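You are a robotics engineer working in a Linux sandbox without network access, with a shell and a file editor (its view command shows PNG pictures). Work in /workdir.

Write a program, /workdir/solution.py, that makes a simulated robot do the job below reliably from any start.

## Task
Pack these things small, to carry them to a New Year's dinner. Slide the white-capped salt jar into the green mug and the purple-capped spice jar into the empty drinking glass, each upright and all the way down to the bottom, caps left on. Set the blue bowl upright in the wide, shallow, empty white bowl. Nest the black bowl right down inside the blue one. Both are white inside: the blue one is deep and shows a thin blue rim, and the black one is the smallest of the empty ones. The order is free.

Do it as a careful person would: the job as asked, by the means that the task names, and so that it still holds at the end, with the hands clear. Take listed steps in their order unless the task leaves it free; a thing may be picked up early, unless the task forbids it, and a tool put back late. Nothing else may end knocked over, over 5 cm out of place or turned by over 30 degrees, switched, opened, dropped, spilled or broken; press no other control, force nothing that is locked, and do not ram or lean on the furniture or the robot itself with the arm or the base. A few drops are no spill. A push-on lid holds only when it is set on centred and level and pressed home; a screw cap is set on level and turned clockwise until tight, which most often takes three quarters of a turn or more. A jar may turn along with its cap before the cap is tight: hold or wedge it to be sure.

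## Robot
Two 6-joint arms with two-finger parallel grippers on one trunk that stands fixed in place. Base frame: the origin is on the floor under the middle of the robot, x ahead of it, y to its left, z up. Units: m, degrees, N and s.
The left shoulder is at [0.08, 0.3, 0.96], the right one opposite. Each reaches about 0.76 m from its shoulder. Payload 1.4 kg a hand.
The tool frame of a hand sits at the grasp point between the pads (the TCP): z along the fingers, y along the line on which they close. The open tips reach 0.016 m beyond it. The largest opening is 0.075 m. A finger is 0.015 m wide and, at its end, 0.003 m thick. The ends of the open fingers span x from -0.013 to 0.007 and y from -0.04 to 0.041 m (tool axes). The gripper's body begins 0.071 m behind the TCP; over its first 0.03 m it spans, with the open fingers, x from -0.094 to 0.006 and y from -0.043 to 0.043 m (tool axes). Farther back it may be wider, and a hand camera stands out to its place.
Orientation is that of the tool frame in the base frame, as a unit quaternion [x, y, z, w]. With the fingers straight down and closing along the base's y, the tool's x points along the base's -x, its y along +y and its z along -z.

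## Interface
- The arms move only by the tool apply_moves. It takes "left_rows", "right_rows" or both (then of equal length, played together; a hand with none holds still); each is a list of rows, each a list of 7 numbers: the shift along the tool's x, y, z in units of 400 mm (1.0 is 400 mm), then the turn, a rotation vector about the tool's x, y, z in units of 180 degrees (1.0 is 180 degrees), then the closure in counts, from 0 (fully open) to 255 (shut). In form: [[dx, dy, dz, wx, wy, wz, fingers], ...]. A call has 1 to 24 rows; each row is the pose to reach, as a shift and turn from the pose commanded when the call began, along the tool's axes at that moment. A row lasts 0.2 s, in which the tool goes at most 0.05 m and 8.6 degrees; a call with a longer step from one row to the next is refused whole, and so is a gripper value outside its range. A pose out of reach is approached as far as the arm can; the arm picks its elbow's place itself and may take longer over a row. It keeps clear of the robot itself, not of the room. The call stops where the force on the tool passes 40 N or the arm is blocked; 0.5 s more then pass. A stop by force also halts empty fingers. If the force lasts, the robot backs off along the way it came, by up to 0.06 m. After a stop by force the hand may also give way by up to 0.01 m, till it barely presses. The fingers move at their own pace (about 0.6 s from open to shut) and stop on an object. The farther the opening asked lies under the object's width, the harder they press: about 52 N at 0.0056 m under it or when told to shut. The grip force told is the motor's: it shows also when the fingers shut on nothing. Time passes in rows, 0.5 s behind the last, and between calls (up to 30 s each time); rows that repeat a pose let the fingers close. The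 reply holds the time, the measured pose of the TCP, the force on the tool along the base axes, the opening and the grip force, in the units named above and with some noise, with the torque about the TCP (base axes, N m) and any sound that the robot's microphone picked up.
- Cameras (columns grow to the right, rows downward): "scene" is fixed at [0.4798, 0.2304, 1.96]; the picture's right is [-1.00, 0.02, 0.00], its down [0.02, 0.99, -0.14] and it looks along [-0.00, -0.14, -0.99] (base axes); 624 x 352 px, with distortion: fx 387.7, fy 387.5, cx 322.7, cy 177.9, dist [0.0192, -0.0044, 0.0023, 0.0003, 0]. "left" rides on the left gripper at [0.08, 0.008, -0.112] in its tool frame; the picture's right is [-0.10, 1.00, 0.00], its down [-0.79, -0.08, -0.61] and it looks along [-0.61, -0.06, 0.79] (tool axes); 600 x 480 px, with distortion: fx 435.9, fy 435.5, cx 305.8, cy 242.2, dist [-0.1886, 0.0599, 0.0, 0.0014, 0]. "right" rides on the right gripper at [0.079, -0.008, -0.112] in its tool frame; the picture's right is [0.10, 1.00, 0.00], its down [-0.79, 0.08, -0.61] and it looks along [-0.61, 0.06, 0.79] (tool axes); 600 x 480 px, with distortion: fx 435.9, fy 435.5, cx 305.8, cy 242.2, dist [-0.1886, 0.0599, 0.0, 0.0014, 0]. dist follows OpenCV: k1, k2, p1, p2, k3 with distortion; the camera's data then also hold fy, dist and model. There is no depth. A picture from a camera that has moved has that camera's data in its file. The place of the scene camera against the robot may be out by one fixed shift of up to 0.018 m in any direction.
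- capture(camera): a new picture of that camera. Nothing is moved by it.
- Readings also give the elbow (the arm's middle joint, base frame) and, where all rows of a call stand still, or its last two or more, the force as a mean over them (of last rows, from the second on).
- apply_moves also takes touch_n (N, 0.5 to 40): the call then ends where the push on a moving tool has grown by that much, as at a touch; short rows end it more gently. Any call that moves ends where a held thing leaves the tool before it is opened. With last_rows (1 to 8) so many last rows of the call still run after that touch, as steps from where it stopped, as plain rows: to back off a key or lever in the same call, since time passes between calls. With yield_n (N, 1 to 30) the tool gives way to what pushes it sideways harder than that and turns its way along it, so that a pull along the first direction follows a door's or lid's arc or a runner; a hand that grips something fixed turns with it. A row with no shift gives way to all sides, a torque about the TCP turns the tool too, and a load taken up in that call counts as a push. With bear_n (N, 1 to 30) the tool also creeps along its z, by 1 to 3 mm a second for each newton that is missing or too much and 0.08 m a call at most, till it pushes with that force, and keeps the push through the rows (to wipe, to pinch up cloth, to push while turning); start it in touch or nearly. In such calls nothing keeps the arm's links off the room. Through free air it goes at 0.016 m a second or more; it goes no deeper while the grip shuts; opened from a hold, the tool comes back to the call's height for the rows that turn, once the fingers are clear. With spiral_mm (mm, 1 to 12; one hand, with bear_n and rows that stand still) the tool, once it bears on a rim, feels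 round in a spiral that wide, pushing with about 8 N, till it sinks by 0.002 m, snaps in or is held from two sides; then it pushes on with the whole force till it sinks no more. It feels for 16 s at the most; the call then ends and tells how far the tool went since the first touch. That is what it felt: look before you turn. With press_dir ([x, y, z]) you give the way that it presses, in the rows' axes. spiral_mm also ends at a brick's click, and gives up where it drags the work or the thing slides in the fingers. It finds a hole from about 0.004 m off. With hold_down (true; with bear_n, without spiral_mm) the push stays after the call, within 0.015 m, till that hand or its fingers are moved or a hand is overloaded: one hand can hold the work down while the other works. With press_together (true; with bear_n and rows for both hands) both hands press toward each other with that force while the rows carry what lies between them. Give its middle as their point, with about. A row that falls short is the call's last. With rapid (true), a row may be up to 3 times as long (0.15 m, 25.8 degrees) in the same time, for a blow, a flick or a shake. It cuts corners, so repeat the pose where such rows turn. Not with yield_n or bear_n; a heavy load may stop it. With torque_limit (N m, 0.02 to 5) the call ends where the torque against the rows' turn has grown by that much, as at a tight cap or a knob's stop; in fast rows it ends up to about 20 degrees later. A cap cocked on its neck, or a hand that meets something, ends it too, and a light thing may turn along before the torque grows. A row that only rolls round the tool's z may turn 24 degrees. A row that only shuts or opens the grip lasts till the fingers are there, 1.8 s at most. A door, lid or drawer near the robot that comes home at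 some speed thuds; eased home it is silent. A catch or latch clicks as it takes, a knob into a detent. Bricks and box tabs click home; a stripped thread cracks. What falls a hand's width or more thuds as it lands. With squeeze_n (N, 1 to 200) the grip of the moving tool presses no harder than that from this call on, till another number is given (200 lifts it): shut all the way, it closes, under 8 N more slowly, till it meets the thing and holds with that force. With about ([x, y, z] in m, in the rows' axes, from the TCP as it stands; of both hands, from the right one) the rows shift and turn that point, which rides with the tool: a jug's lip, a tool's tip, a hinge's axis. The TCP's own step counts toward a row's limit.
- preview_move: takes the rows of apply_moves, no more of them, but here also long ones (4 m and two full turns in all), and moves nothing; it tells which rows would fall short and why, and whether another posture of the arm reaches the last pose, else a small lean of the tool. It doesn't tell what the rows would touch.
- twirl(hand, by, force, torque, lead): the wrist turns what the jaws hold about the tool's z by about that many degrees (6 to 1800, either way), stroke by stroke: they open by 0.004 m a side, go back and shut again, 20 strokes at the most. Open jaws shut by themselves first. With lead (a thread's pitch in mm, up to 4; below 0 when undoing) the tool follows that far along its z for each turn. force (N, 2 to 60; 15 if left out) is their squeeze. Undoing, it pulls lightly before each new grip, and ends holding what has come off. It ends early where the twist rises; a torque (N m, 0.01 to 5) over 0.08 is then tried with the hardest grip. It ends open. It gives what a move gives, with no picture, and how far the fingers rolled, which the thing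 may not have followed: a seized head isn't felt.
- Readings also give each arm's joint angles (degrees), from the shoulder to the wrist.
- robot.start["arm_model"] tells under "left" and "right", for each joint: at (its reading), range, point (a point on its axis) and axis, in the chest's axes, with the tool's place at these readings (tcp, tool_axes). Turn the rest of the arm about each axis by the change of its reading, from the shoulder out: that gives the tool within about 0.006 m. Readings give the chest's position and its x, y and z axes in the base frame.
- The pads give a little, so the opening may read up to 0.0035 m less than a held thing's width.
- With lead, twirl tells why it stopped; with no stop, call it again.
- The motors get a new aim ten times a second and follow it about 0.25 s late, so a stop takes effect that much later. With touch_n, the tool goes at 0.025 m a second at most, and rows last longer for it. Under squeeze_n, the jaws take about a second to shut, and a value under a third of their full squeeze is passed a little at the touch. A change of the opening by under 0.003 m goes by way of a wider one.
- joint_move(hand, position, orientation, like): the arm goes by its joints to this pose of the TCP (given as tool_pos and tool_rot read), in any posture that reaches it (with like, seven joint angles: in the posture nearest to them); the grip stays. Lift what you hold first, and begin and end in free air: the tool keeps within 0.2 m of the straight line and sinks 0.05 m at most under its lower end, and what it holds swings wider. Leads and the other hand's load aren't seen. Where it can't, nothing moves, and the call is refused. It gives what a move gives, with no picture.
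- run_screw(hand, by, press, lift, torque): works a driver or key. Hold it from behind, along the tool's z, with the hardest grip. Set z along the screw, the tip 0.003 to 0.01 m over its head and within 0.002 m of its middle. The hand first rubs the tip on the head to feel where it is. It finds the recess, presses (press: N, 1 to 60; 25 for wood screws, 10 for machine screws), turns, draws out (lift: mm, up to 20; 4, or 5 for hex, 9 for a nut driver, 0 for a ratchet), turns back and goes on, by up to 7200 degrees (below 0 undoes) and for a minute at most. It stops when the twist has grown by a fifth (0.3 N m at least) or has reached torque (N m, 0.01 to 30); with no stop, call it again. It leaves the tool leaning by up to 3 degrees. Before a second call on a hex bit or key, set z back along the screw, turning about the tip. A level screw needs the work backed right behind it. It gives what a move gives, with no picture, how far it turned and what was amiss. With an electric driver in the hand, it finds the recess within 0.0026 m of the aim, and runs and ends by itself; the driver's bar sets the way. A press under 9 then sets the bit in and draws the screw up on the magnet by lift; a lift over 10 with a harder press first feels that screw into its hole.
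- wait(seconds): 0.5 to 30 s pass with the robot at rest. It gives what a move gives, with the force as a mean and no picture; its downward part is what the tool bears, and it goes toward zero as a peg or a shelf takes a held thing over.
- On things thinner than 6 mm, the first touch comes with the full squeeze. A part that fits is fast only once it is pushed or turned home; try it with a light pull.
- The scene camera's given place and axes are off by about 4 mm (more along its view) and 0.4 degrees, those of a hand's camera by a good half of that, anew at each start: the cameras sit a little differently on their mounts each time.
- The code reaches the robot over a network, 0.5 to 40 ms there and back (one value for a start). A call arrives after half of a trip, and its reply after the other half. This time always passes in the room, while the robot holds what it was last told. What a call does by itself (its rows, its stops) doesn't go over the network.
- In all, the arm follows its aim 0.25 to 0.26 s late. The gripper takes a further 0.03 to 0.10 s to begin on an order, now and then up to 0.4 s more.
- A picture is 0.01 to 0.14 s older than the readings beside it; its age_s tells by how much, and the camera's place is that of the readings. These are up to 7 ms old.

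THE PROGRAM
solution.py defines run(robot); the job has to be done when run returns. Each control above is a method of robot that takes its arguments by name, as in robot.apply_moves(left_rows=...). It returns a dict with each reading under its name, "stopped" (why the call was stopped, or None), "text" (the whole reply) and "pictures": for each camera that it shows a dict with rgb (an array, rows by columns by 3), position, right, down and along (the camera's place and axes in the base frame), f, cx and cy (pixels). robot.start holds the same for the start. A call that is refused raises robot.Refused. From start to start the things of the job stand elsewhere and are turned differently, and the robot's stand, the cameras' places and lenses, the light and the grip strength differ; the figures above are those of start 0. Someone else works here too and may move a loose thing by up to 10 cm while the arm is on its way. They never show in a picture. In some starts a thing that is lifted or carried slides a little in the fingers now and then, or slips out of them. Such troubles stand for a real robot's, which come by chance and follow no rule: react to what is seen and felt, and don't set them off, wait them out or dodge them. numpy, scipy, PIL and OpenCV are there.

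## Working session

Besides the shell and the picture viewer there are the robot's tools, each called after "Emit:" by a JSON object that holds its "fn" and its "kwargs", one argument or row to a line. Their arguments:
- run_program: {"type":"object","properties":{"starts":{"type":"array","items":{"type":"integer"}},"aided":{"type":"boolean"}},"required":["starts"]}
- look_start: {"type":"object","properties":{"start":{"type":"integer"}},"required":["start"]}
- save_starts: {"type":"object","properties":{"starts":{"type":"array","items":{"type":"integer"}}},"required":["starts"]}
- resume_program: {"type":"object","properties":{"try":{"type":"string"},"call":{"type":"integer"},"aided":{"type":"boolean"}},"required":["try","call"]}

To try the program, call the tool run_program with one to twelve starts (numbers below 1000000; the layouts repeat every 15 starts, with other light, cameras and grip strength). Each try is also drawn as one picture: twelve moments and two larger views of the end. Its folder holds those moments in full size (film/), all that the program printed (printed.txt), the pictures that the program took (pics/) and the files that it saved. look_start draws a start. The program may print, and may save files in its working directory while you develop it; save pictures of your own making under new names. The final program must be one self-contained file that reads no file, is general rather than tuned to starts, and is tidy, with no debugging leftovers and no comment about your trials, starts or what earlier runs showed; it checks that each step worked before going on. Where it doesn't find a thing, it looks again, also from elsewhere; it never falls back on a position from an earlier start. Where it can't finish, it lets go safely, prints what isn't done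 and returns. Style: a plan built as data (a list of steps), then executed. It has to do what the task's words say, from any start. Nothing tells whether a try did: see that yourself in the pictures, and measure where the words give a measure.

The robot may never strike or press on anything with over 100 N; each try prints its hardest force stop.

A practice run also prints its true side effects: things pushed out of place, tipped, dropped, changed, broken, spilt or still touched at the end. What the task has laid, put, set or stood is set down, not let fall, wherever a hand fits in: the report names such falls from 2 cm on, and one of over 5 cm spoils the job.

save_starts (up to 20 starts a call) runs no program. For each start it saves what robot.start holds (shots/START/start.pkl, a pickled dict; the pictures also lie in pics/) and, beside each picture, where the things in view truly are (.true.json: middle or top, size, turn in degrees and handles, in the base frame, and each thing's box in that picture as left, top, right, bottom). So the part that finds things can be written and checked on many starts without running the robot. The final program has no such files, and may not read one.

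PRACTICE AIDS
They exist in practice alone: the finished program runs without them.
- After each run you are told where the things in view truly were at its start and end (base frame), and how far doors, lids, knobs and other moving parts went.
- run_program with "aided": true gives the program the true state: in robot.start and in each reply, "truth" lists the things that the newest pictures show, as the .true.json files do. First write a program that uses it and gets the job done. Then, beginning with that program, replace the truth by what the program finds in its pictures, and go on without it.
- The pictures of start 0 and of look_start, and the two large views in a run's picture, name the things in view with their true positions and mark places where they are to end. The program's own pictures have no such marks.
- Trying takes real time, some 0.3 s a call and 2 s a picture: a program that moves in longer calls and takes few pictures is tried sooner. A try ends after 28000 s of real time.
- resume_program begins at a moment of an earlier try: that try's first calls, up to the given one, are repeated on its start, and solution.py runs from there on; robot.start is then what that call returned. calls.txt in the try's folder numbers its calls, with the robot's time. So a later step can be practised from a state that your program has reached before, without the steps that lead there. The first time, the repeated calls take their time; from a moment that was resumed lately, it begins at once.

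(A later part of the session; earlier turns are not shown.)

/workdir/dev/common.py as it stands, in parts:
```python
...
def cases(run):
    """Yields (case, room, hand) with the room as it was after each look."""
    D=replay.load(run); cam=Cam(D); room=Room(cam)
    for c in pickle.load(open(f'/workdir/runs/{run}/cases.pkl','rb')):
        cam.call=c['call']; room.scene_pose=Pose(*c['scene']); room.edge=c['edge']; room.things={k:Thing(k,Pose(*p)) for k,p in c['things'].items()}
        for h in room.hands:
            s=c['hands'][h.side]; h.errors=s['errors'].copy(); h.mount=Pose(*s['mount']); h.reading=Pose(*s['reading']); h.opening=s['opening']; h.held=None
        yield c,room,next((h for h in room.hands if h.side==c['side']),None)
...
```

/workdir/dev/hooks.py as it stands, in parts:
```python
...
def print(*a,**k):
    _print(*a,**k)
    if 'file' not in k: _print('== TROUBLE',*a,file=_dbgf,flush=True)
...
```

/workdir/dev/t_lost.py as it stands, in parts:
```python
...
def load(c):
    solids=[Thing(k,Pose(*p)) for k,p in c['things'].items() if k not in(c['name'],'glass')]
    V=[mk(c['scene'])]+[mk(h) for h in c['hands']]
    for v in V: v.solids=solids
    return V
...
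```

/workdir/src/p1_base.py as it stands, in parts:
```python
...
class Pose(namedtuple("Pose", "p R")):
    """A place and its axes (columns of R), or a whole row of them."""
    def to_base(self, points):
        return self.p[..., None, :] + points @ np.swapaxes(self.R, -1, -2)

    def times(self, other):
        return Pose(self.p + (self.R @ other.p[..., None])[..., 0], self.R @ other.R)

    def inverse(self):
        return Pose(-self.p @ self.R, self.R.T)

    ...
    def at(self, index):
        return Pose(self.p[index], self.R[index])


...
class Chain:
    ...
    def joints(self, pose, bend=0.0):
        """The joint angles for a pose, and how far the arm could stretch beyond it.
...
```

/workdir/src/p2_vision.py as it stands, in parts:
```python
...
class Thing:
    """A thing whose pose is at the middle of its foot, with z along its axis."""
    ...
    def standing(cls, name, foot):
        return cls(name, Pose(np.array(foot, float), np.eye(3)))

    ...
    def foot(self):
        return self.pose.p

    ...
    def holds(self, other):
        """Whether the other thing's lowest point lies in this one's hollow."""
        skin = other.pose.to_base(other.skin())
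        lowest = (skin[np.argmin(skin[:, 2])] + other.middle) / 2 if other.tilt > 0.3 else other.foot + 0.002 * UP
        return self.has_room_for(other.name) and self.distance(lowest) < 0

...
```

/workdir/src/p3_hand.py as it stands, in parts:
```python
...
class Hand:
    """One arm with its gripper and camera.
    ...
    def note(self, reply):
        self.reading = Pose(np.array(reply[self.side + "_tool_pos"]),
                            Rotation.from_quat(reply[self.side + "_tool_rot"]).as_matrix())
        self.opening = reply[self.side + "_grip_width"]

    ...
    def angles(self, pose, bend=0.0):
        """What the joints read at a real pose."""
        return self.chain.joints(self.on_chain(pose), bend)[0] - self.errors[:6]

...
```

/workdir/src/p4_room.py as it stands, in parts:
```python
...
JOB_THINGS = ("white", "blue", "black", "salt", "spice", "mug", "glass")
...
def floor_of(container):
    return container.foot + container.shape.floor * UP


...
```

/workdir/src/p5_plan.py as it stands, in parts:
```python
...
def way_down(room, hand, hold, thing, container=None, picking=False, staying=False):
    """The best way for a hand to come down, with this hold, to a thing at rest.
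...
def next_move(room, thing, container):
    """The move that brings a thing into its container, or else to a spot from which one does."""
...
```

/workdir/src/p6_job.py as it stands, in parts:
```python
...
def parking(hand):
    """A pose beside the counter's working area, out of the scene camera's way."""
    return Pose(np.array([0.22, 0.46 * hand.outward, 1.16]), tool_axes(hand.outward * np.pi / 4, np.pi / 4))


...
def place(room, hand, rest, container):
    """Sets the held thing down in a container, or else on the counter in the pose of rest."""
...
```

```bash
cd /workdir && cat dev/harness.py dev/hooks.py | head -150; nproc; free -g
```

```text
# ======================= dev harness (not part of the final program) =======================
import pickle as _pk, time as _tm, traceback as _tb, sys as _sys
_dbgf = open('debug.txt', 'w')
np.set_printoptions(linewidth=220, suppress=True, precision=2)
def dbg(*a): print(*a, file=_dbgf, flush=True)
class _Tap:
    def __init__(s, robot):
        s.r = robot; s.start = robot.start; s.Refused = robot.Refused; s.log = []; s.truth = {}; s.states = []
        s.see(robot.start)
    def see(s, d):
        for t in d.get('truth') or []: s.truth[t['name']] = t
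    def __getattr__(s, name):
        f = getattr(s.r, name)
        def call(**kw):
            d = f(**kw); s.log.append((name, kw, {**d, 'pictures': {k: {**p, 'rgb': None} for k, p in (d.get('pictures') or {}).items()}})); s.see(d)
            if name == 'apply_moves':
                a = 'left' if 'left_rows' in kw else 'right'; r = kw[a + '_rows']
                dbg(f"  #{len(s.log)} {a[0]} n{len(r)} t{d['clock']:.0f} d{np.array(r[-1][:3])*400} p{np.array(d[a+'_tool_pos'])*1e3} F{d[a+'_contact_force']} w{d[a+'_grip_width']*1e3:.1f} g{d[a+'_gripper_force']}",
                    {k: v for k, v in kw.items() if 'rows' not in k and k != 'press_dir'} or '', d['stopped'] or '', d.get('heard') or '')
            elif name != 'capture': dbg(f'  #{len(s.log)}', name, kw)
            return d
        return call
exec(open('/workdir/dev/hooks.py').read())
_run = run
def run(robot):
    global TAP
    TAP = _Tap(robot); t = _tm.process_time()
    try: _run(TAP)
    except Exception: dbg(_tb.format_exc()); print('CRASH', _tb.format_exc()[-400:])
    finally:
        dbg('cpu', _tm.process_time() - t)
        if type(robot).__name__ not in ('Fake', 'Replay'): _pk.dump({'start': robot.start, 'log': TAP.log}, open('log.pkl', 'wb')); _pk.dump(TAP.states, open('cases.pkl', 'wb'))
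def _true():
    T=TAP.truth; o={}
    for n,k in(('noodle bowl','blue'),('pasta bowl','white'),('cereal bowl','black'),('tumbler','glass'),('coarse salt jar','salt'),('garlic powder jar','spice'),('mug','mug')):
        if n in T:
            c=np.array(T[n]['centre'],float)
            if k=='mug': c-=0.018*level(np.radians(T[n]['yaw']))
            o[k]=(c,T[n]['tilt'])
    return o
_MID=dict(blue=.0425,white=.0225,black=.034,glass=.046,salt=.04,spice=.043,mug=.0475)
def report(room,tag,names=None):
    T=_true()
    dbg(tag,' '.join(f"{k}{((t.foot+_MID[k]*t.axis-T[k][0])*1e3).round(1)}" + (f"tilt{np.degrees(t.tilt):.1f}/{T[k][1]}" if T[k][1] or t.tilt>0.01 else '') for k,t in room.things.items() if k in T and (not names or k in names)))
def wrap(owner,name,after=None,before=None):
    f=owner[name] if isinstance(owner,dict) else getattr(owner,name)
    def g(*a,**k):
        if before: before(*a,**k)
        r=f(*a,**k)
        if after: after(r,*a,**k)
        return r
    if isinstance(owner,dict): owner[name]=g
    else: setattr(owner,name,g)
def _cal(r,room,shots):
    report(room,'calibrated')
    for h in room.hands: dbg(h.side,'joints',np.degrees(h.errors[:6]),'base',h.errors[6:9]*1e3,'tip',h.errors[9:12]*1e3,np.degrees(h.errors[12:]),'mount',h.mount.p*1e3)
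    for v,h,rd in shots:
        tw=(h.real(rd).times(h.mount) if h else room.scene_pose).twist_to(v.pose)
        dbg(' ',h.side[0] if h else 's',tw[:3]*1e3,np.degrees(tw[3:]),' '.join(f'{k[:3]}{s.found}/{s.shown}' for k,t in room.things.items() for s in [v.support(t)] if s.shown))
wrap(Room,'calibrate',_cal)
wrap(Room,'find_things',lambda r,room:(report(room,'found'),dbg('missing',room.unseen,'edge',room.edge)))
def _before_look(room,hand=None,*a):
    room._p0=hand.pose if hand else None; room._g0=hand.grip if hand and hand.held else None
def _sup(room): return ' || '.join(' '.join(f'{k[:3]}{s.found}/{s.shown}' for k,t in room.things.items() for s in [v.support(t)] if s.shown>9) for v in room.views)
def _draw(room,tag=''):
    for h,v in enumerate(room.views):
        im=v.rgb.copy(); im[v.free==0]=im[v.free==0]*0.7+[50,0,0]; sc=1 if h else 2
        im=cv2.resize(im.clip(0,255).astype(np.uint8),None,fx=sc,fy=sc,interpolation=cv2.INTER_CUBIC)
        for t in room.things.values():
            for e in t.samples(v):
                px,n=v.edge_pixels(e); of,f=v.edge_offsets(e.cue,px,n,3); f&=np.abs(of)<1.3
                for p,ok in zip(px[v.shows(px)],f[v.shows(px)]): cv2.circle(im,tuple(((p+.5)*sc-.5).round().astype(int).tolist()),1,(0,255,0) if ok else (255,0,0),-1)
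        if not h:
            c=((v.project(np.mean([t.foot for t in room.things.values()],0))+.5)*sc).astype(int); im=cv2.getRectSubPix(im,(600,480),tuple(map(float,c)))
        cv2.imwrite(f"look{len(TAP.log):03d}{'h' if h else 's'}{tag}.jpg",im[...,::-1],[1,80])
_CUR=[]
def _look(r,room,hand=None,*a):
    o=''
    if hand:
        tw=room._p0.twist_to(hand.pose); o+=f' hand {(tw[:3]*1e3).round(1)}'
        if room._g0: tw=room._g0.twist_to(hand.grip); o+=f' grip {(tw[:3]*1e3).round(1)} {np.degrees(tw[3:]).round(1)} {getattr(room,"_sc","")}'
    report(room,f'LOOK {r or ""} {"UNSEEN "+str(room.unseen) if room.unseen else ""}{o}',_CUR+list(r)); dbg('      ',_sup(room)); _draw(room)
    TAP.states.append(dict(call=len(TAP.log),side=hand and hand.side,scene=tuple(room.scene_pose),edge=room.edge,things={k:tuple(t.pose) for k,t in room.things.items()},truth=_true(),raw=dict(TAP.truth),unseen=set(room.unseen),handle=room.handle and tuple(room.handle.pose),
        hands={h.side:dict(errors=h.errors.copy(),mount=tuple(h.mount),reading=tuple(h.reading),opening=h.opening,held=h.held and h.held.name,grip=h.grip and tuple(h.grip)) for h in room.hands}))
wrap(Room,'look',_look,_before_look)
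def _grip(r,room,hand):
    sc=partial(hand.imprint.likeness,room.views[-1]) if hand.held.is_jar else edge_score(room.views,hand.held); room._sc=f'score {sc(row_of([hand.held.pose]),0.001)[0]:.2f}'
wrap(Room,'find_grip',_grip)
def _miss(h,goal): tw=h.pose.twist_to(goal); return f'{(tw[:3]*1e3).round(1)} {np.degrees(tw[3:]).round(1)} sag {np.degrees(h.sag).round(1)}'
wrap(Hand,'settle',lambda r,h,goal,*a:dbg('    settled',_miss(h,goal)))
wrap(Hand,'through',lambda r,h,*p,**k:dbg('       miss',_miss(h,p[-1])))
wrap(Hand,'set_down',lambda r,h,goal:dbg('    SET DOWN',_miss(h,goal),'foot',(h.held.foot*1e3).round(1),'tilt',np.degrees(h.held.tilt).round(1),'true',_true().get(h.held.name)))
wrap(globals(),'next_move',lambda m,room,t,c:(_CUR.__setitem__(slice(None),[t.name,c.name]),dbg('MOVE',t.name,m.hand and (m.hand.side,'merit',round(m.merit*1e3),'pitch',round(float(np.degrees(np.arctan2(m.hold.R[0,2],-m.hold.R[2,2])))),m.container and m.container.name,m.rest.foot,m.rest.axis))))
for _n in('pick','place','let_go','put_aside','give_up','pull','seek'): wrap(globals(),_n,before=lambda *a,_n=_n,**k:dbg('==',_n,a[1] if _n=='seek' else ''))
_print=print
def print(*a,**k):
    _print(*a,**k)
    if 'file' not in k: _print('== TROUBLE',*a,file=_dbgf,flush=True)
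def _again(r,room,name,views,near):
    t=room.things.get(name); report(room,'EXAMINED',[name]); keep=room.views; room.views=views; _draw(room,'f'); room.views=keep
    dbg('   foot',name,'UNSEEN' if name in room.unseen else '',t and ((t.foot*1e3).round(1),'tilt',round(float(np.degrees(t.tilt)),1),'in',getattr(room.container_of(t),'name',None),[f'{s.found}/{s.shown}' for v in views for s in [v.support(t)]]))
wrap(Room,'find_again',_again)
def _route(p,room,hand,goal,gap):
    if hand.held: T=p.times(hand.grip); dbg('    route foot z',((T.p[::max(len(T.p)//8,1),2]-COUNTER)*1e3).round(),'tilt',np.degrees(np.arccos(T.R[::max(len(T.p)//8,1),2,2].clip(-1,1))).round())
wrap(globals(),'route',_route)
# ---- practice only: lets a carried thing go on purpose, to exercise the recovery
DROPS=globals().get('DROPS',{})
_follow=Hand.follow
def _follow_drop(hand,path,speed,unloading=False):
    want=DROPS.get(hand.held.name) if hand.held and speed==CARRYING_SPEED else None
    if want is not None:
        high=np.flatnonzero(path.times(hand.grip).p[:,2]-COUNTER>want[0]); high=high[high>3]
        if len(high):
            k=high[min(int(want[1]*len(high)),len(high)-1)]; del DROPS[hand.held.name]
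            _follow(hand,path.at(slice(k+1)),speed); v=unit(path.p[k]-path.p[k-2])*0.02@hand.pose.R
            dbg('== DROP',hand.held.name,'at',(hand.held.foot*1e3).round()); hand.closure=255*(1-(hand.opening+0.012)/FULL_OPENING)
            hand.play([np.r_[v*i,0,0,0] for i in(.4,1.2,1.8)]); hand.set_opening(0.0); hand.set_opening(0.0)
            raise Trouble('test drop')
    _follow(hand,path,speed,unloading)
Hand.follow=_follow_drop
2
               total        used        free      shared  buff/cache   available
Mem:               3           0           3           0           0           3
Swap:              0           0           0
```

```bash
cd /workdir && python3 dev/t_block3.py 2>&1 | head -60; grep -n -E "blocked|== |sag" runs/032_start155/debug.txt | cut -c1-220 | sed -n 1,120p
```

```text
030_start155 #119 r n12 real 71.9 mm 13.4 deg | read 49.5 mm 8.9 deg | cmd 208.1 moved 207.9 w12 
030_start155 #122 r n7 real 77.5 mm 14.5 deg | read 52.9 mm 9.5 deg | cmd 104.0 moved 104.0 w12 
030_start155 #123 r n3 real 84.6 mm 15.7 deg | read 60.5 mm 10.8 deg | cmd 9.3 moved 0.0 w12 stopped in row 3 (right hand):
031_start155 #127 r n12 real 69.2 mm 12.9 deg | read 49.6 mm 8.6 deg | cmd 204.5 moved 203.0 w12 
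031_start155 #130 r n7 real 77.8 mm 14.5 deg | read 54.2 mm 9.6 deg | cmd 108.8 moved 108.6 w12 
031_start155 #131 r n3 real 83.7 mm 15.5 deg | read 60.4 mm 10.6 deg | cmd 8.1 moved 0.0 w12 stopped in row 3 (right hand):
032_start155 #73 r n12 real 72.5 mm 13.2 deg | read 50.0 mm 8.8 deg | cmd 207.4 moved 205.3 w12 
032_start155 #76 r n7 real 79.9 mm 14.5 deg | read 54.8 mm 9.5 deg | cmd 106.2 moved 106.0 w12 
032_start155 #79 r n5 real 77.4 mm 20.2 deg | read 51.0 mm 15.0 deg | cmd 6.3 moved 0.0 w12 stopped in row 5 (right hand):
pos
019_start36 #122 l n4 real 85.0 mm 15.9 deg | read 71.3 mm 11.2 deg | cmd 18.4 moved 9.8 w11 
021_start111 #127 l n4 real 84.1 mm 15.5 deg | read 71.2 mm 11.0 deg | cmd 13.4 moved 3.4 w11 
032_start155 #76 r n7 real 79.9 mm 14.5 deg | read 54.8 mm 9.5 deg | cmd 106.2 moved 106.0 w12 
031_start155 #130 r n7 real 77.8 mm 14.5 deg | read 54.2 mm 9.6 deg | cmd 108.8 moved 108.6 w12 
030_start155 #122 r n7 real 77.5 mm 14.5 deg | read 52.9 mm 9.5 deg | cmd 104.0 moved 104.0 w12 
019_start35 #118 l n4 real 77.0 mm 14.5 deg | read 64.1 mm 11.5 deg | cmd 12.5 moved 5.0 w11 
011_start21 #109 l n3 real 76.9 mm 15.3 deg | read 64.1 mm 10.6 deg | cmd 8.6 moved 0.9 w11 
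019_start36 #121 l n4 real 76.3 mm 14.8 deg | read 63.0 mm 10.2 deg | cmd 18.2 moved 8.7 w11 
022_start116 #117 l n4 real 76.0 mm 16.6 deg | read 60.0 mm 11.3 deg | cmd 20.1 moved 14.0 w12 
019_start41 #125 l n3 real 75.7 mm 16.9 deg | read 60.5 mm 11.4 deg | cmd 10.5 moved 9.5 w12 
019_start41 #124 l n4 real 75.1 mm 16.6 deg | read 60.0 mm 11.2 deg | cmd 17.3 moved 10.0 w12 
021_start111 #126 l n4 real 74.1 mm 14.5 deg | read 61.1 mm 10.0 deg | cmd 19.4 moved 12.0 w11 
018_start17 #190 l n4 real 73.6 mm 11.1 deg | read 63.5 mm 9.8 deg | cmd 22.2 moved 4.9 w12 
012_start21 #177 l n4 real 73.6 mm 14.6 deg | read 61.7 mm 9.7 deg | cmd 38.9 moved 32.1 w12 
ang
019_start41 #125 l n3 real 75.7 mm 16.9 deg | read 60.5 mm 11.4 deg | cmd 10.5 moved 9.5 w12 
019_start41 #124 l n4 real 75.1 mm 16.6 deg | read 60.0 mm 11.2 deg | cmd 17.3 moved 10.0 w12 
022_start116 #117 l n4 real 76.0 mm 16.6 deg | read 60.0 mm 11.3 deg | cmd 20.1 moved 14.0 w12 
019_start41 #136 l n5 real 61.3 mm 16.4 deg | read 46.2 mm 10.5 deg | cmd 18.6 moved 20.6 w12 
019_start41 #137 l n5 real 62.6 mm 16.3 deg | read 47.5 mm 10.4 deg | cmd 21.2 moved 22.0 w12 
022_start116 #132 l n5 real 61.7 mm 16.1 deg | read 45.4 mm 10.4 deg | cmd 15.8 moved 22.1 w12 
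022_start116 #118 l n3 real 72.6 mm 16.0 deg | read 56.1 mm 10.7 deg | cmd 9.3 moved 12.8 w12 
022_start116 #133 l n5 real 63.1 mm 15.9 deg | read 46.8 mm 10.2 deg | cmd 21.2 moved 21.5 w12 
019_start36 #122 l n4 real 85.0 mm 15.9 deg | read 71.3 mm 11.2 deg | cmd 18.4 moved 9.8 w11 
019_start41 #128 l n10 real 62.3 mm 15.7 deg | read 47.8 mm 10.2 deg | cmd 167.8 moved 165.0 w12 
022_start116 #116 l n5 real 68.0 mm 15.6 deg | read 53.1 mm 10.3 deg | cmd 32.8 moved 11.4 w12 
019_start41 #133 l n3 real 59.4 mm 15.6 deg | read 45.6 mm 9.7 deg | cmd 5.8 moved 6.2 w12 
019_start41 #123 l n5 real 66.6 mm 15.6 deg | read 52.4 mm 10.1 deg | cmd 33.6 moved 14.9 w12 
021_start111 #127 l n4 real 84.1 mm 15.5 deg | read 71.2 mm 11.0 deg | cmd 13.4 moved 3.4 w11 
2:       miss [1.7 0.5 1.4] [-0.  -0.1  0.1] sag [ 0.   0.3 -0.6  0.2  0.   0. ]
6:       miss [1.6 0.1 1.9] [ 0.  -0.3 -0. ] sag [ 0.   0.1 -0.6  0.1  0.   0. ]
57:== pick 
63:       miss [-0.3 -1.1  2.6] [-0.3 -0.3  0.1] sag [ 0.2  0.1 -0.  -0.1 -0.2  0.2]
64:    settled [-0.3 -1.1  2.6] [-0.3 -0.3  0.1] sag [ 0.2  0.1 -0.  -0.1 -0.2  0.2]
69:       miss [-1.2  0.5 -2.7] [0.1 0.4 0.1] sag [ 0.2  0.1  0.4 -0.1 -0.2  0.2]
71:       miss [ 1.5 -0.8  2.1] [ 0.1 -0.1 -0.1] sag [ 0.2  0.2  0.4 -0.1 -0.1  0.2]
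75:       miss [0.7 0.8 4.3] [ 0.3 -0.6  0.2] sag [ 0.2  0.2  0.4 -0.2 -0.1  0.2]
77:       miss [0.2 0.4 2.6] [-0.1 -0.2  0.1] sag [ 0.2  0.1  0.  -0.2 -0.1  0.2]
78:    settled [0.2 0.4 2.6] [-0.1 -0.2  0.1] sag [ 0.2  0.1  0.  -0.2 -0.1  0.2]
83:       miss [11.6  7.6 30.6] [ 2.3 -5.5  0.5] sag [ 0.2 -1.5 -1.7 -2.2  0.9  1.2]
85:       miss [ 5.6  5.2 11.1] [ 2.1 -2.3  0.4] sag [ 0.2 -1.8 -1.9 -4.3  2.5  2.4]
87:       miss [ 1.5  0.5 -0.1] [ 0.3 -0.1  0.2] sag [ 0.2 -1.8 -2.  -4.6  2.9  2.4]
88:    settled [ 1.5  0.5 -0.1] [ 0.3 -0.1  0.2] sag [ 0.2 -1.8 -2.  -4.6  2.9  2.4]
91:== place 
98:    settled [ 5.3 -1.2  5.8] [ 0.5 -0.9 -0.4] sag [ 0.2 -1.  -3.7 -4.6  2.2  2.7]
101:  #79 r n5 t117 d[-1.77 -5.66  2.  ] p[ 526.8   72.  1019.1] F[0.2, 1.0, -1.4] w12.0 g51.4  stopped in row 5 (right hand): the arm was blocked; the commanded pose is now the measured one 
102:== TROUBLE right arm: stopped in row 5 (right hand): the arm was blocked; the commanded pose is now the measured one
104:       miss [ 2.4  2.7 20. ] [ 2.3 -1.8  0. ] sag [ 0.2 -1.  -4.7 -4.7  2.2  3.2]
106:       miss [-0.7  1.9 14.4] [ 1.4 -1.4  0.5] sag [ 0.2 -2.1 -4.9 -5.4  2.7  3.2]
107:  #82 r n4 t123 d[-4.7  13.15 -7.94] p[ 520.3   71.8 1032.1] F[0.6, 0.7, -1.4] w12.0 g50.5  stopped in row 4 (right hand): the arm was blocked; the commanded pose is now the measured one 
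109:       miss [-2.6 -1.4 18.4] [ 0.9 -1.4  0. ] sag [ 0.2 -3.8 -5.6 -4.7  2.7  3.2]
111:       miss [2.6 0.3 0.9] [ 0.5 -0.7 -0.2] sag [ 0.2 -4.1 -5.4 -5.5  2.7  3.2]
112:    settled [2.6 0.3 0.9] [ 0.5 -0.7 -0.2] sag [ 0.2 -4.1 -5.4 -5.5  2.7  3.2]
113:== place 
115:       miss [ -0.1   1.4 -11.1] [-0.4  0.7  0.2] sag [ 0.2 -4.3 -3.6 -6.3  2.7  3.2]
119:    settled [6.5 3.8 5.3] [ 1.4 -0.3 -0.4] sag [-0.  -2.9 -6.  -6.3  3.   3.7]
123:       miss [-0.2  1.8 -2.5] [ 0.7  0.1 -0.3] sag [-0.  -2.9 -4.7 -7.8  3.   4.5]
125:       miss [-0.2 -0.9  4.8] [ 0.2 -0.2 -0.4] sag [-0.  -3.4 -4.7 -7.8  3.   4.8]
126:  #91 r n3 t135 d[ 1.26 -3.89  1.01] p[ 543.9   74.4 1010.4] F[-2.1, -2.2, -1.3] w12.0 g51.3  stopped in row 3 (right hand): the arm was blocked; the commanded pose is now the measured one 
127:== TROUBLE right arm: stopped in row 3 (right hand): the arm was blocked; the commanded pose is now the measured one
129:       miss [ 4.6  1.7 27. ] [ 4.1 -3.2  0.1] sag [ -0.2  -5.9  -4.  -11.2   3.9   5.3]
130:  #93 r n5 t139 d[-17.68  21.48 -12.63] p[ 532.    69.8 1026.9] F[0.9, 1.0, -2.3] w12.0 g51.3  stopped in row 5 (right hand): the arm was blocked; the commanded pose is now the measured one 
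132:       miss [-2.5 -2.  11.6] [ 1.2 -1.5 -0.1] sag [ -0.2  -8.6  -1.8 -12.7   4.    5.3]
134:       miss [-1.5 -1.   7.4] [ 0.9 -0.7  0. ] sag [ -0.3  -9.9  -0.6 -13.6   4.4   5.4]
136:       miss [ 0.7 -0.4 -1.4] [ 0.4 -0.  -0. ] sag [ -0.5 -10.2   0.3 -14.5   4.7   5.6]
137:    settled [ 0.7 -0.4 -1.4] [ 0.4 -0.  -0. ] sag [ -0.5 -10.2   0.3 -14.5   4.7   5.6]
138:== place 
140:       miss [ -1.8  -3.4 -21. ] [-1.3  1.8 -0.1] sag [ -0.7 -11.    4.7 -15.8   4.7   5.5]
145:       miss [ 0.6 -1.6  3.1] [ 0.3 -0.5 -0.5] sag [ -0.7  -7.4  -2.9 -13.9   4.    6.9]
146:    settled [ 0.6 -1.6  3.1] [ 0.3 -0.5 -0.5] sag [ -0.7  -7.4  -2.9 -13.9   4.    6.9]
149:  #102 r n4 t151 d[10.64 -9.64  4.91] p[ 536.6   69.8 1019.3] F[1.3, 0.5, -1.5] w12.0 g50.7  stopped in row 4 (right hand): the arm was blocked; the commanded pose is now the measured one 
150:== TROUBLE right arm: stopped in row 4 (right hand): the arm was blocked; the commanded pose is now the measured one
152:       miss [-1.6 -3.4  3.7] [ 0.8 -0.4 -0.5] sag [ -0.9  -9.2  -0.8 -15.8   4.    7.5]
153:    settled [-1.6 -3.4  3.7] [ 0.8 -0.4 -0.5] sag [ -0.9  -9.2  -0.8 -15.8   4.    7.5]
154:== put_aside 
155:== place 
163:       miss [ 6.3  8.8 -6. ] [1.1 0.5 0.5] sag [ -3.8  -7.5  10.  -25.8   9.8  15.1]
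164:    settled [ 6.3  8.8 -6. ] [1.1 0.5 0.5] sag [ -3.8  -7.5  10.  -25.8   9.8  15.1]
168:       miss [5.1 4.8 4.2] [ 0.  -0.7  0.5] sag [ -3.1  -6.7   9.4 -26.    9.7  15.2]
170:       miss [7.1 6.1 3.1] [-0.7 -0.3  0.3] sag [ -1.8  -5.2   8.  -26.    8.5  15.2]
172:       miss [7.7 2.8 3.9] [-0.8 -0.5  0.1] sag [ -1.1  -3.9   6.6 -26.    7.5  15.2]
174:       miss [ 1.7  0.5 -0.5] [-0.5  0.2 -0.1] sag [ -0.7  -3.4   6.  -26.    6.9  15.1]
176:       miss [ 3.4 10.4 -6.1] [ 7.1 -2.3 -3. ] sag [ 0.2  0.1  5.8 -9.5  1.8  7.1]
178:       miss [-0.6  5.  -9.8] [ 5.5 -2.1 -2.3] sag [-0.4 -1.2  6.5 -8.4  2.6  5.1]
179:    SET DOWN [  2.8  15.4 -10.9] [12.5 -4.4 -5.3] sag [-0.4 -1.2  6.5 -8.4  2.6  5.1] foot [ 469.5 -169.   907.7] tilt 13.3 true (array([ 0.49, -0.15,  0.96]), 8)
180:== let_go 
183:       miss [ 4.  -1.9 13.1] [ 2.1 -3.  -0.3] sag [-1.7 -2.8  6.5 -9.2  4.9  5.1]
185:       miss [1.6 2.1 6.9] [ 1.4 -2.  -0.3] sag [ -2.   -4.2   7.4 -10.9   6.1   6. ]
187:       miss [-1.9  0.1 -4.8] [ 0.3  0.8 -0.4] sag [ -2.1  -4.2   8.  -10.9   6.1   6.5]
188:    settled [-1.9  0.1 -4.8] [ 0.3  0.8 -0.4] sag [ -2.1  -4.2   8.  -10.9   6.1   6.5]
195:== seek blue
215:== pick 
221:       miss [ 3.1 -5.5 10.6] [-0.9 -1.1 -1.1] sag [ -1.5  -3.5   8.1 -13.6   4.7   7.8]
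223:       miss [-4.  -2.5 -3.9] [ 0.   1.  -0.2] sag [ -2.   -3.8   8.1 -12.8   4.7   7.7]
225:       miss [-2.4 -1.6 -3.3] [0.1 0.6 0. ] sag [ -2.3  -3.9   8.5 -12.5   5.1   7.5]
226:    settled [-2.4 -1.6 -3.3] [0.1 0.6 0. ] sag [ -2.3  -3.9   8.5 -12.5   5.1   7.5]
231:       miss [2.3 3.  0.2] [ 0.1 -0.2  0.4] sag [ -2.3  -3.9   8.5 -12.8   5.1   7.5]
233:       miss [4.5 3.2 0.8] [-0.  -0.3  0.1] sag [ -1.7  -3.1   8.5 -13.3   5.1   7.7]
235:       miss [6.6 2.8 3.7] [ 0.1 -0.2  0.1] sag [ -1.2  -1.9   7.5 -13.3   4.9   8. ]
239:       miss [5.8 3.1 1.9] [-0.  -0.3  0.1] sag [ -0.7  -0.8   7.  -13.6   4.5   8.3]
241:       miss [4.4 0.9 8.1] [-0.1 -1.3 -0. ] sag [ -0.4  -0.8   6.1 -13.7   4.2   8.4]
243:       miss [-1.9 -2.1 -2.2] [-0.2  0.5 -0.4] sag [ -0.4  -1.    6.1 -13.7   3.9   8.4]
245:       miss [-1.9  1.  -1.1] [0.  0.4 0.1] sag [ -0.4  -1.1   6.2 -13.4   3.8   8.4]
246:    settled [-1.9  1.  -1.1] [0.  0.4 0.1] sag [ -0.4  -1.1   6.2 -13.4   3.8   8.4]
251:       miss [ 8.5 -0.4 29.8] [ 2.8 -5.5  0.6] sag [ -1.5  -3.3   5.3 -15.3   6.7   8.9]
253:       miss [ 0.8 -2.9 10.8] [ 1.5 -2.8 -0.9] sag [ -2.5  -5.3   6.  -17.8   7.8  10. ]
255:       miss [-1.6 -1.2 -6.4] [ 0.2  0.6 -1.2] sag [ -2.5  -5.5   7.4 -18.6   7.6  11.1]
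257:       miss [ 1.5 -1.8 -0.7] [-0.5  0.3 -0.5] sag [ -2.5  -5.5   7.4 -18.6   6.9  11.1]
258:    settled [ 1.5 -1.8 -0.7] [-0.5  0.3 -0.5] sag [ -2.5  -5.5   7.4 -18.6   6.9  11.1]
261:== place 
266:== TROUBLE the white bowl has moved
267:== place 
269:       miss [-2.2 -9.  17.9] [ 0.7 -2.1 -0.8] sag [ -1.6  -8.4   3.  -14.    6.    8.2]
276:    settled [ 0.5 -2.   8.4] [-1.4 -1.8  0.4] sag [ -1.3  -7.6   0.7 -13.1   2.2   5.8]
280:       miss [ 0.4  0.4 11.5] [ 0.3 -1.2  0.4] sag [ -1.3  -8.1   0.5 -13.1   2.1   5.1]
281:  #180 r n4 t258 d[  7.8  -11.36   3.64] p[ 518.9  100.9 1019.7] F[-2.7, -0.8, -2.3] w11.0 g51.4  stopped in row 4 (right hand): the arm was blocked; the commanded pose is now the measured one 
282:== TROUBLE right arm: stopped in row 4 (right hand): the arm was blocked; the commanded pose is now the measured one
284:       miss [ 1.   3.7 38.3] [ 5.6 -3.3 -0.4] sag [ -1.5 -11.3   2.3 -16.7   3.4   6.9]
285:  #182 r n6 t263 d[-18.94  33.08 -22.04] p[ 519.9  107.2 1026.1] F[-0.1, -0.4, -2.3] w11.0 g50.5  stopped in row 6 (right hand): the arm was blocked; the commanded pose is now the measured one 
287:       miss [-2.5 -3.1 10.3] [ 1.8 -1.7  0.1] sag [ -1.6 -16.4   9.7 -21.4   3.6   6.9]
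289:       miss [ 1.8  0.3 15.9] [ 1.8 -1.6  0. ] sag [ -1.8 -17.9  10.1 -22.7   4.    6.9]
290:  #185 r n4 t268 d[-9.31 12.82 -9.53] p[ 505.9   92.8 1045.8] F[-1.7, -0.9, -4.6] w11.0 g51.0  stopped in row 4 (right hand): the arm was blocked; the commanded pose is now the measured one 
292:       miss [-6.3 -6.4 23.7] [ 2.7 -2.6  0.2] sag [ -1.9 -30.9  30.7 -33.9   4.3   6.9]
294:       miss [22.2 17.2  9.8] [ 2.4 -1.2 -1. ] sag [ -2.2 -23.5  16.2 -30.    4.7   7.8]
296:       miss [-4.9 -5.9 -4.2] [-0.3  1.  -0.7] sag [ -2.3 -25.6  21.6 -31.4   4.7   8.5]
298:       miss [ 4.3  2.4 10.8] [ 0.9 -0.8 -0.1] sag [ -2.5 -24.8  17.2 -29.9   4.7   8.6]
299:    settled [ 4.3  2.4 10.8] [ 0.9 -0.8 -0.1] sag [ -2.5 -24.8  17.2 -29.9   4.7   8.6]
300:== place 
302:       miss [-10.6 -11.6  -1.1] [-1.5  1.5  0.1] sag [ -2.7 -28.4  24.1 -30.2   4.7   8.6]
307:       miss [-0.8 -1.7 23. ] [ 0.9 -1.1 -0.9] sag [ -2.3 -16.9   0.6 -21.3   2.9   9.6]
309:       miss [-2.7 -6.1 -6.4] [-0.5  0.5 -0.3] sag [ -2.3 -18.8   4.1 -22.2   2.8   9.6]
310:    settled [-2.7 -6.1 -6.4] [-0.5  0.5 -0.3] sag [ -2.3 -18.8   4.1 -22.2   2.8   9.6]
314:       miss [ 1.6  3.  12.4] [ 1.4 -1.5  0.1] sag [ -2.3 -19.3   4.1 -23.2   2.8   9.7]
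316:       miss [5.4 2.5 3.7] [ 0.1 -0.9 -0.5] sag [ -2.3 -19.3   3.  -23.2   2.7   9.7]
318:       miss [6.2 6.5 6.9] [ 0.1 -0.8 -0.3] sag [ -2.  -17.6  -0.2 -22.5   1.9   9.6]
319:  #199 r n4 t288 d[0.15 2.53 8.17] p[ 513.    95.1 1018. ] F[-0.1, -0.5, -0.7] w11.0 g51.1  stopped in row 4 (right hand): the arm was blocked; the commanded pose is now the measured one 
320:== TROUBLE right arm: stopped in row 4 (right hand): the arm was blocked; the commanded pose is now the measured one
322:       miss [ -3.8 -11.5  44.7] [ 4.1 -3.4 -0.5] sag [ -2.5 -24.2   5.8 -26.    2.2   9.8]
324:       miss [ -3.3 -11.1   6.5] [ 2.  -1.2 -0.4] sag [ -3.3 -31.8  19.4 -34.2   2.9  10.3]
326:       miss [10.5  1.4 -3.5] [ 0.3  0.1 -0.8] sag [ -3.8 -30.2  16.5 -34.    2.9  10.6]
328:       miss [ 3.9  2.1 -7.1] [-0.6  1.1 -0.5] sag [ -3.8 -27.7  13.2 -31.9   2.9  11.1]
329:    settled [ 3.9  2.1 -7.1] [-0.6  1.1 -0.5] sag [ -3.8 -27.7  13.2 -31.9   2.9  11.1]
330:== put_aside 
331:== place 
339:       miss [ 36.   32.2 -16.5] [ 2.7 -0.8  1. ] sag [-11.  -13.4  29.8 -59.6  15.9  37.8]
341:       miss [25.2 16.8 -0.2] [-2.2 -1.   0.6] sag [ -7.1  -8.3  25.5 -61.3  11.9  38. ]
343:       miss [ 4.9 -1.1 14.9] [-3.6 -0.6  0.1] sag [ -6.   -7.8  20.7 -57.6   9.   36. ]
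344:    settled [ 4.9 -1.1 14.9] [-3.6 -0.6  0.1] sag [ -6.   -7.8  20.7 -57.6   9.   36. ]
348:       miss [-8.5  0.3  8.9] [-2.9  1.1  2. ] sag [ -5.3  -7.8  17.9 -52.    8.3  32.9]
```

```bash
cd /workdir && cat > dev/t_stop.py <<'E'
import pickle,glob,sys,numpy as np
sys.path.insert(0,'dev'); import final_v1 as S
from scipy.spatial.transform import Rotation as Ro
np.set_printoptions(linewidth=220,suppress=True,precision=1)
for run in sys.argv[1:]:
    L=pickle.load(open(f'runs/{run}/log.pkl','rb')); s=L['start']
    class R_: start=s
    H=S.Hand(R_,'right'); a='right'
    mv=[(i+1,kw,d) for i,(n,kw,d) in enumerate(L['log']) if n=='apply_moves' and 'right_rows' in kw]
    for k,(i,kw,d) in enumerate(mv):
        if 'blocked' in str(d['stopped']):
            print(run,'----')
            for j,kw2,d2 in mv[k-1:k+2]:
                H.note(d2); r=np.array(kw2['right_rows'][-1])
                print(j,'n',len(kw2['right_rows']),'t',d2['clock'],'cmd',H.reading.R@r[:3]*400,H.reading.R@r[3:6]*180,'p',H.reading.p*1e3,'q',np.degrees(H.chain.joints(H.reading)[0]),'STOP' if d2['stopped'] else '')
            if k<400 and run.startswith('030'): print(d['text'])
E
python3 dev/t_stop.py 030_start155 031_start155 032_start155 | head -80
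```

```text
030_start155 ----
122 n 7 t 168.1 cmd [-17.7 102.4  -3.7] [1.5 1.1 3.7] p [ 531.6   82.  1074.4] q [35.4 35.6 42.2 44.7  1.9 46.8] 
123 n 3 t 169.8 cmd [ 5.1 -1.3  7.6] [ 0.5 -1.5 -0.1] p [ 524.8   66.7 1038.6] q [35.2 36.9 42.9 49.9  0.2 44.6] STOP
124 n 6 t 171.6 cmd [ 7.3 12.2 38.9] [ 6.5 -5.   0.1] p [ 537.3   78.7 1069.1] q [35.1 35.8 43.  43.4  1.1 46.1] 
clock: 169.8
left_tool_pos: [0.2289, 0.4635, 1.1688]
left_tool_rot: [-0.332, 0.85, 0.159, 0.376]
left_contact_force: [-0.1, 1.0, 0.2]
left_moment: [-0.01, 0.01, 0.03]
left_grip_width: 0.0746
left_gripper_force: 0.1
left_joint angles: [-43.5, -27.8, 0.0, 89.8, 69.7, 90.6, -1.1]
left_elbow: [-0.015, 0.2289, 1.194]
right_tool_pos: [0.5248, 0.0667, 1.0386]
right_tool_rot: [0.073, 0.902, 0.274, 0.325]
right_contact_force: [0.1, 0.6, -1.8]
right_moment: [-0.35, -0.12, -0.01]
right_grip_width: 0.0122
right_gripper_force: 51.6
right_joint angles: [35.2, 36.8, 0.0, 56.7, 36.2, 89.8, 44.6]
right_elbow: [0.205, -0.1971, 1.1708]
right joints allow a turn about the tool's z of: [70.0, -160.0]
chest position: [0.0, -0.0001, 0.9601]
chest axes: [[1.0, 0.0, -0.0001], [0.0, 1.0, 0.0], [0.0001, 0.0, 1.0]]
stops so far: 1
stopped in row 3 (right hand): the arm was blocked; the commanded pose is now the measured one
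030_start155 ----
125 n 4 t 172.9 cmd [-3.   1.7 17.1] [ 1.5 -1.   0.5] p [ 535.4   79.1 1068.1] q [35.2 36.  42.7 44.2  1.4 46.4] 
126 n 3 t 174.6 cmd [ 1.3  3.7 11.3] [ 1.2 -1.3  0.4] p [ 527.5   67.  1036.7] q [35.2 37.  43.4 48.9 -0.2 44.8] STOP
127 n 6 t 176.4 cmd [ 4.3 12.5 40.5] [ 6.5 -4.6  0.8] p [ 534.7   77.6 1068.5] q [35.2 35.4 43.6 43.6  1.2 46.2] 
clock: 174.6
left_tool_pos: [0.2291, 0.4633, 1.1687]
left_tool_rot: [-0.331, 0.851, 0.158, 0.377]
left_contact_force: [-1.3, 0.9, 0.2]
left_moment: [-0.01, 0.01, -0.06]
left_grip_width: 0.0746
left_gripper_force: 0.1
left_joint angles: [-43.4, -27.8, 0.0, 89.8, 69.7, 90.6, -1.0]
left_elbow: [-0.015, 0.2289, 1.194]
right_tool_pos: [0.5275, 0.067, 1.0367]
right_tool_rot: [0.076, 0.9, 0.274, 0.329]
right_contact_force: [0.2, 0.7, -2.4]
right_moment: [-0.33, -0.08, -0.01]
right_grip_width: 0.0122
right_gripper_force: 51.0
right_joint angles: [35.2, 37.0, 0.0, 57.2, 35.1, 90.1, 44.8]
right_elbow: [0.206, -0.1971, 1.1711]
right joints allow a turn about the tool's z of: [70.0, -160.0]
chest position: [-0.0001, -0.0001, 0.9601]
chest axes: [[1.0, 0.0, -0.0001], [0.0, 1.0, 0.0], [0.0001, 0.0, 1.0]]
stops so far: 2
stopped in row 3 (right hand): the arm was blocked; the commanded pose is now the measured one
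030_start155 ----
127 n 6 t 176.4 cmd [ 4.3 12.5 40.5] [ 6.5 -4.6  0.8] p [ 534.7   77.6 1068.5] q [35.2 35.4 43.6 43.6  1.2 46.2] 
128 n 3 t 178.0 cmd [1.4 4.6 9.9] [ 1.3 -0.7  0.4] p [ 528.    66.6 1037. ] q [35.2 36.9 43.5 48.7 -0.2 44.5] STOP
129 n 12 t 181.1 cmd [ -31.1 -188.5  -39.9] [  6.1  -5.  -10.2] p [ 523.5 -101.6 1039.6] q [15.1  9.7 91.  17.  14.3 44.3] 
clock: 178.0
left_tool_pos: [0.2294, 0.4631, 1.1685]
left_tool_rot: [-0.331, 0.851, 0.158, 0.377]
left_contact_force: [-0.1, 0.4, 0.1]
left_moment: [0.0, -0.06, -0.05]
left_grip_width: 0.0746
left_gripper_force: 0.0
left_joint angles: [-43.3, -27.8, 0.0, 89.8, 69.7, 90.6, -1.0]
left_elbow: [-0.015, 0.2289, 1.194]
right_tool_pos: [0.528, 0.0666, 1.037]
right_tool_rot: [0.074, 0.9, 0.274, 0.331]
right_contact_force: [1.4, -0.1, -3.5]
right_moment: [-0.34, -0.08, -0.02]
right_grip_width: 0.0122
right_gripper_force: 50.8
right_joint angles: [35.2, 36.9, 0.0, 57.2, 35.1, 90.1, 44.5]
right_elbow: [0.2061, -0.1971, 1.171]
right joints allow a turn about the tool's z of: [70.0, -160.0]
chest position: [0.0, -0.0001, 0.9601]
chest axes: [[1.0, 0.0, -0.0001], [0.0, 1.0, 0.0], [0.0001, 0.0, 1.0]]
stops so far: 3
stopped in row 3 (right hand): the arm was blocked; the commanded pose is now the measured one
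031_start155 ----
130 n 7 t 179.5 cmd [-18.6 107.1  -2.8] [1.6 1.  3.7] p [ 529.7   81.6 1073.8] q [35.5 36.3 40.2 47.2  1.7 47.8] 
```

```bash
cd /workdir && python3 dev/t_sag.py 2>&1 | tail -12; cat > dev/t_gap.py <<'E'
import os; os.environ['OMP_NUM_THREADS']=os.environ['OPENBLAS_NUM_THREADS']='1'
exec(open('/workdir/dev/common.py').read())
K=np.array([0,.06,.07,.5,.52,.53])
def gap(hand,poses,hold):
    q=hand.angles(poses); _,pts,axes=hand.chain.place(q+hand.errors[:6])
    com=poses.times(hold.inverse()).to_base(np.array([[0,0,.04]]))
    lever=np.cross(axes,com-pts)[...,2]
    return np.linalg.norm(hand.chain.place(q+K*lever)[0].p-poses.p,axis=-1)
def room_of(run):
    for c,room,hand in cases(run):
        room.first_places=[copy(room.things[k]) for k in JOB_THINGS]
        room.handle=c['handle'] and Thing('handle',Pose(*c['handle']))
        for h in room.hands: h.reading=parking(h)
        return room
if __name__=='__main__':
  for run in sys.argv[1:]:
    room=room_of(run); t=room.things['blue']; c=room.things['white']; rest=Thing.standing('blue',floor_of(c))
    m=next_move(room,t,c); every=holds(t); o=f'{run} blue{t.foot[:2]} white{c.foot[:2]} chosen {m.hand.side[0]}{[i for i in range(6) if np.allclose(every.R[i],m.hold.R)]}\n'
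    for h in room.hands:
        for i in range(6):
            hold=every.at(i); a=way_down(room,h,hold,t,None,True); b=way_down(room,h,hold,rest,c)
            if min(a.merit,b.merit)>0: o+=f'   {h.side[0]}{i} m{a.merit*1e3:.0f},{b.merit*1e3:.0f} g{gap(h,a.poses,hold).max()*1e3:.0f},{gap(h,b.poses,hold).max()*1e3:.0f}'
        o+='\n'
    print(o,end='',flush=True)
E
python3 dev/t_gap.py 023_start15{0,1,2,3,4,5,6,7,8,9} 019_start36 021_start111 022_start116 019_start35 019_start41
```

```text
None 1591 mean sag [ 0.02  0.25 -0.01 -0.31  0.01  0.03] rad per m [0. 0. 0. 0. 0. 0.] resid [0.23 0.64 0.66 0.47 0.3  0.25] gap pct [ 4. 10. 18. 38.]
blue 200 mean sag [ 0.06 -1.82 -1.95 -6.04  1.57  0.93] rad per m [0.   0.06 0.07 0.5  0.52 0.53] resid [0.18 0.74 0.6  0.62 0.31 0.23] gap pct [46. 54. 70. 85.]
black 153 mean sag [-0.07 -1.22 -1.12 -2.91  0.59  0.69] rad per m [0.   0.05 0.05 0.34 0.34 0.39] resid [0.15 0.7  0.55 0.55 0.33 0.23] gap pct [25. 34. 43. 55.]
salt 233 mean sag [ 0.06 -0.76 -0.58 -1.74  0.   -0.01] rad per m [0.   0.02 0.02 0.14 0.27 0.03] resid [0.19 0.79 0.63 0.51 0.24 0.22] gap pct [13. 22. 48. 63.]
spice 155 mean sag [ 0.1  -0.83 -0.45 -0.81 -0.03 -0.02] rad per m [0.   0.03 0.02 0.07 0.13 0.22] resid [0.16 0.77 0.66 0.62 0.31 0.23] gap pct [12. 24. 34. 49.]
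errors mean [-0.15  0.4  -0.19  1.18  0.37 -0.29] sd [0.55 0.33 0.55 1.6  1.49 2.31] max [1.81 1.61 1.72 5.33 4.37 6.1 ]
offset [ 4.1   8.5  17.64 31.44]
[0.16 0.44 0.45 0.46 0.47 0.47 0.48 0.48 0.48 0.48 0.48 0.49 0.49 0.49 0.49 0.49 0.49 0.49 0.49 0.49 0.49 0.49 0.49 0.5  0.5  0.5  0.5  0.5  0.5  0.5  0.5  0.5  0.51 0.51 0.51 0.51 0.51 0.51 0.51 0.52 0.52 0.52 0.52
 0.52 0.52 0.53 0.53 0.53 0.54 0.54 0.54 0.54 0.54 0.54 0.54 0.54 0.54 0.54 0.55 0.55 0.55 0.55 0.56 0.58]Traceback (most recent call last):
  File "/workdir/dev/t_gap.py", line 17, in <module>
    room=room_of(run); t=room.things['blue']; c=room.things['white']; rest=Thing.standing('blue',floor_of(c))
  File "/workdir/dev/t_gap.py", line 10, in room_of
    for c,room,hand in cases(run):
                       ~~~~~^^^^^
  File "<string>", line 25, in cases
  File "/workdir/dev/replay.py", line 4, in load
    D=pickle.load(open(f'/workdir/runs/{run}/log.pkl','rb')); F={c:sorted(glob.glob(f'/workdir/runs/{run}/pics/*_{c}.png'))[1:] for c in('scene','left','right')}
                  ~~~~^^^^^^^^^^^^^^^^^^^^^^^^^^^^^^^^^^^^^
FileNotFoundError: [Errno 2] No such file or directory: '/workdir/runs/023_start150/log.pkl'
```

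```bash
cd /workdir && python3 dev/t_gap.py 032_start155 019_start36 021_start111 022_start116 019_start35 019_start41 021_start10{2,3,4,5,6,7,8} 021_start110 022_start11{2,3,4,5} 2>&1
```

```text
032_start155 blue[ 0.49 -0.14] white[0.52 0.15] chosen l[0]
   l0 m25,25 g64,58   l1 m25,25 g65,55   l2 m25,25 g67,58   l3 m25,25 g62,57   l4 m25,25 g63,52   l5 m25,25 g65,56
   r0 m25,23 g63,80   r1 m25,23 g59,81   r2 m25,25 g62,84   r3 m25,23 g59,77   r4 m25,23 g55,77   r5 m25,25 g58,81
019_start36 blue[ 0.51 -0.16] white[0.5  0.19] chosen l[2]
   l0 m23,25 g69,46   l1 m23,25 g67,43   l2 m25,25 g68,50   l3 m23,25 g79,55   l4 m23,25 g74,51   l5 m25,25 g77,56
   r0 m25,22 g35,53   r1 m25,23 g32,55   r2 m25,25 g35,56   r3 m25,23 g38,57   r4 m25,23 g35,57   r5 m25,25 g37,58
021_start111 blue[ 0.51 -0.16] white[0.49 0.19] chosen l[2]
   l0 m23,25 g70,49   l1 m23,25 g67,45   l2 m25,25 g68,51   l3 m23,25 g80,58   l4 m23,25 g77,54   l5 m25,25 g76,58
   r0 m25,22 g38,55   r1 m25,23 g35,56   r2 m25,25 g38,57   r3 m25,23 g43,58   r4 m25,23 g40,59   r5 m25,25 g42,59
022_start116 blue[ 0.52 -0.09] white[0.49 0.19] chosen l[0]
   l0 m25,25 g72,60   l1 m25,25 g68,55   l2 m25,25 g75,59   l3 m25,25 g66,56   l4 m25,25 g71,56   l5 m25,25 g73,61
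   r0 m25,14 g37,51   r1 m25,17 g34,51   r2 m25,23 g36,50   r3 m25,16 g41,53   r4 m25,19 g41,55   r5 m25,23 g43,56
019_start35 blue[ 0.49 -0.13] white[0.52 0.16] chosen l[0]
   l0 m25,25 g66,59   l1 m25,25 g66,54   l2 m25,25 g68,57   l3 m25,25 g64,58   l4 m25,25 g65,54   l5 m25,25 g66,57
   r0 m25,23 g62,81   r1 m25,23 g57,82   r2 m25,25 g61,86   r3 m25,23 g58,78   r4 m25,23 g54,79   r5 m25,25 g59,84
019_start41 blue[ 0.53 -0.09] white[0.49 0.19] chosen l[0]
   l0 m25,25 g71,59   l1 m25,25 g67,54   l2 m25,25 g74,59   l3 m25,25 g65,55   l4 m25,25 g70,55   l5 m25,25 g78,60
   r0 m25,11 g34,49   r1 m25,14 g32,50   r2 m25,23 g33,49   r3 m25,14 g37,51   r4 m25,17 g36,52   r5 m25,23 g38,55
021_start102 blue[ 0.5  -0.32] white[ 0.51 -0.06] chosen r[0]

   r0 m25,25 g48,50   r1 m25,25 g44,47   r2 m25,25 g46,51   r3 m25,25 g48,50   r4 m25,25 g43,46   r5 m25,25 g46,50
021_start103 blue[ 0.5  -0.23] white[0.54 0.06] chosen r[0]
   l0 m8,25 g60,41   l1 m9,25 g62,38   l2 m23,25 g64,42   l3 m7,25 g59,41   l4 m8,25 g61,40   l5 m23,25 g64,43
   r0 m25,25 g36,45   r1 m25,25 g33,46   r2 m25,25 g35,49   r3 m25,25 g36,45   r4 m25,25 g32,45   r5 m25,25 g35,48
021_start104 blue[ 0.54 -0.24] white[0.58 0.01] chosen r[0]
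   l2 m9,25 g77,53   l5 m9,25 g76,54
   r0 m25,25 g42,50   r1 m25,25 g40,53   r2 m25,25 g44,54   r3 m25,25 g47,54   r4 m25,25 g43,54   r5 m25,25 g46,56
021_start105 blue[ 0.5  -0.17] white[0.49 0.08] chosen r[0]
   l0 m23,25 g74,56   l1 m23,25 g74,52   l2 m25,25 g74,56   l3 m23,25 g71,53   l4 m23,25 g74,49   l5 m24,25 g73,54
   r0 m25,25 g52,57   r1 m25,25 g48,54   r2 m25,25 g50,58   r3 m25,25 g49,54   r4 m25,25 g44,51   r5 m25,25 g47,56
021_start106 blue[ 0.5  -0.07] white[0.51 0.17] chosen l[0]
   l0 m25,25 g49,43   l1 m25,25 g47,39   l2 m25,25 g50,40   l3 m25,25 g44,38   l4 m25,25 g45,36   l5 m24,25 g50,37
   r0 m25,23 g43,58   r1 m25,23 g40,58   r2 m25,25 g42,60   r3 m25,23 g39,54   r4 m25,23 g36,55   r5 m25,25 g41,56
021_start107 blue[ 0.52 -0.37] white[ 0.49 -0.1 ] chosen r[0]

   r0 m25,25 g47,47   r1 m25,25 g43,43   r2 m25,25 g45,44   r3 m25,25 g43,43   r4 m25,25 g40,40   r5 m25,25 g42,43
021_start108 blue[ 0.48 -0.29] white[0.52 0.06] chosen r[0]
   l2 m16,25 g81,48   l5 m14,25 g83,52
   r0 m25,25 g39,51   r1 m25,25 g35,49   r2 m25,25 g39,54   r3 m25,25 g44,55   r4 m25,25 g39,52   r5 m25,25 g42,56
021_start110 blue[ 0.49 -0.14] white[0.53 0.16] chosen l[0]
   l0 m25,25 g63,54   l1 m25,25 g63,51   l2 m25,25 g65,55   l3 m25,25 g62,54   l4 m25,25 g62,50   l5 m25,25 g65,54
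   r0 m25,23 g60,82   r1 m25,23 g56,85   r2 m25,25 g60,87   r3 m25,23 g56,78   r4 m25,23 g52,81   r5 m25,25 g56,83
022_start112 blue[ 0.45 -0.13] white[0.47 0.16] chosen l[0]
   l0 m25,25 g65,56   l1 m25,25 g61,51   l2 m25,25 g66,54   l3 m25,25 g64,56   l4 m25,25 g64,54   l5 m25,25 g68,57
   r0 m25,25 g54,67   r1 m25,25 g49,70   r2 m25,25 g53,69   r3 m25,25 g56,69   r4 m25,25 g52,71   r5 m25,25 g54,70
022_start113 blue[ 0.48 -0.19] white[0.52 0.05] chosen r[0]
   l0 m23,25 g66,52   l1 m23,25 g66,48   l2 m25,25 g65,51   l3 m23,25 g62,49   l4 m23,25 g65,46   l5 m24,25 g63,50
   r0 m25,25 g39,47   r1 m25,25 g35,44   r2 m25,25 g37,49   r3 m25,25 g40,47   r4 m25,25 g36,45   r5 m25,25 g38,50
022_start114 blue[ 0.53 -0.42] white[ 0.53 -0.05] chosen r[0]

   r0 m25,25 g55,58   r1 m25,25 g52,56   r2 m25,25 g55,60   r3 m25,25 g54,57   r4 m25,25 g49,52   r5 m25,25 g53,57
022_start115 blue[ 0.5  -0.38] white[ 0.5  -0.07] chosen r[0]

   r0 m25,25 g52,54   r1 m25,25 g47,50   r2 m25,25 g50,53   r3 m25,25 g51,52   r4 m25,25 g46,48   r5 m25,25 g49,52
```

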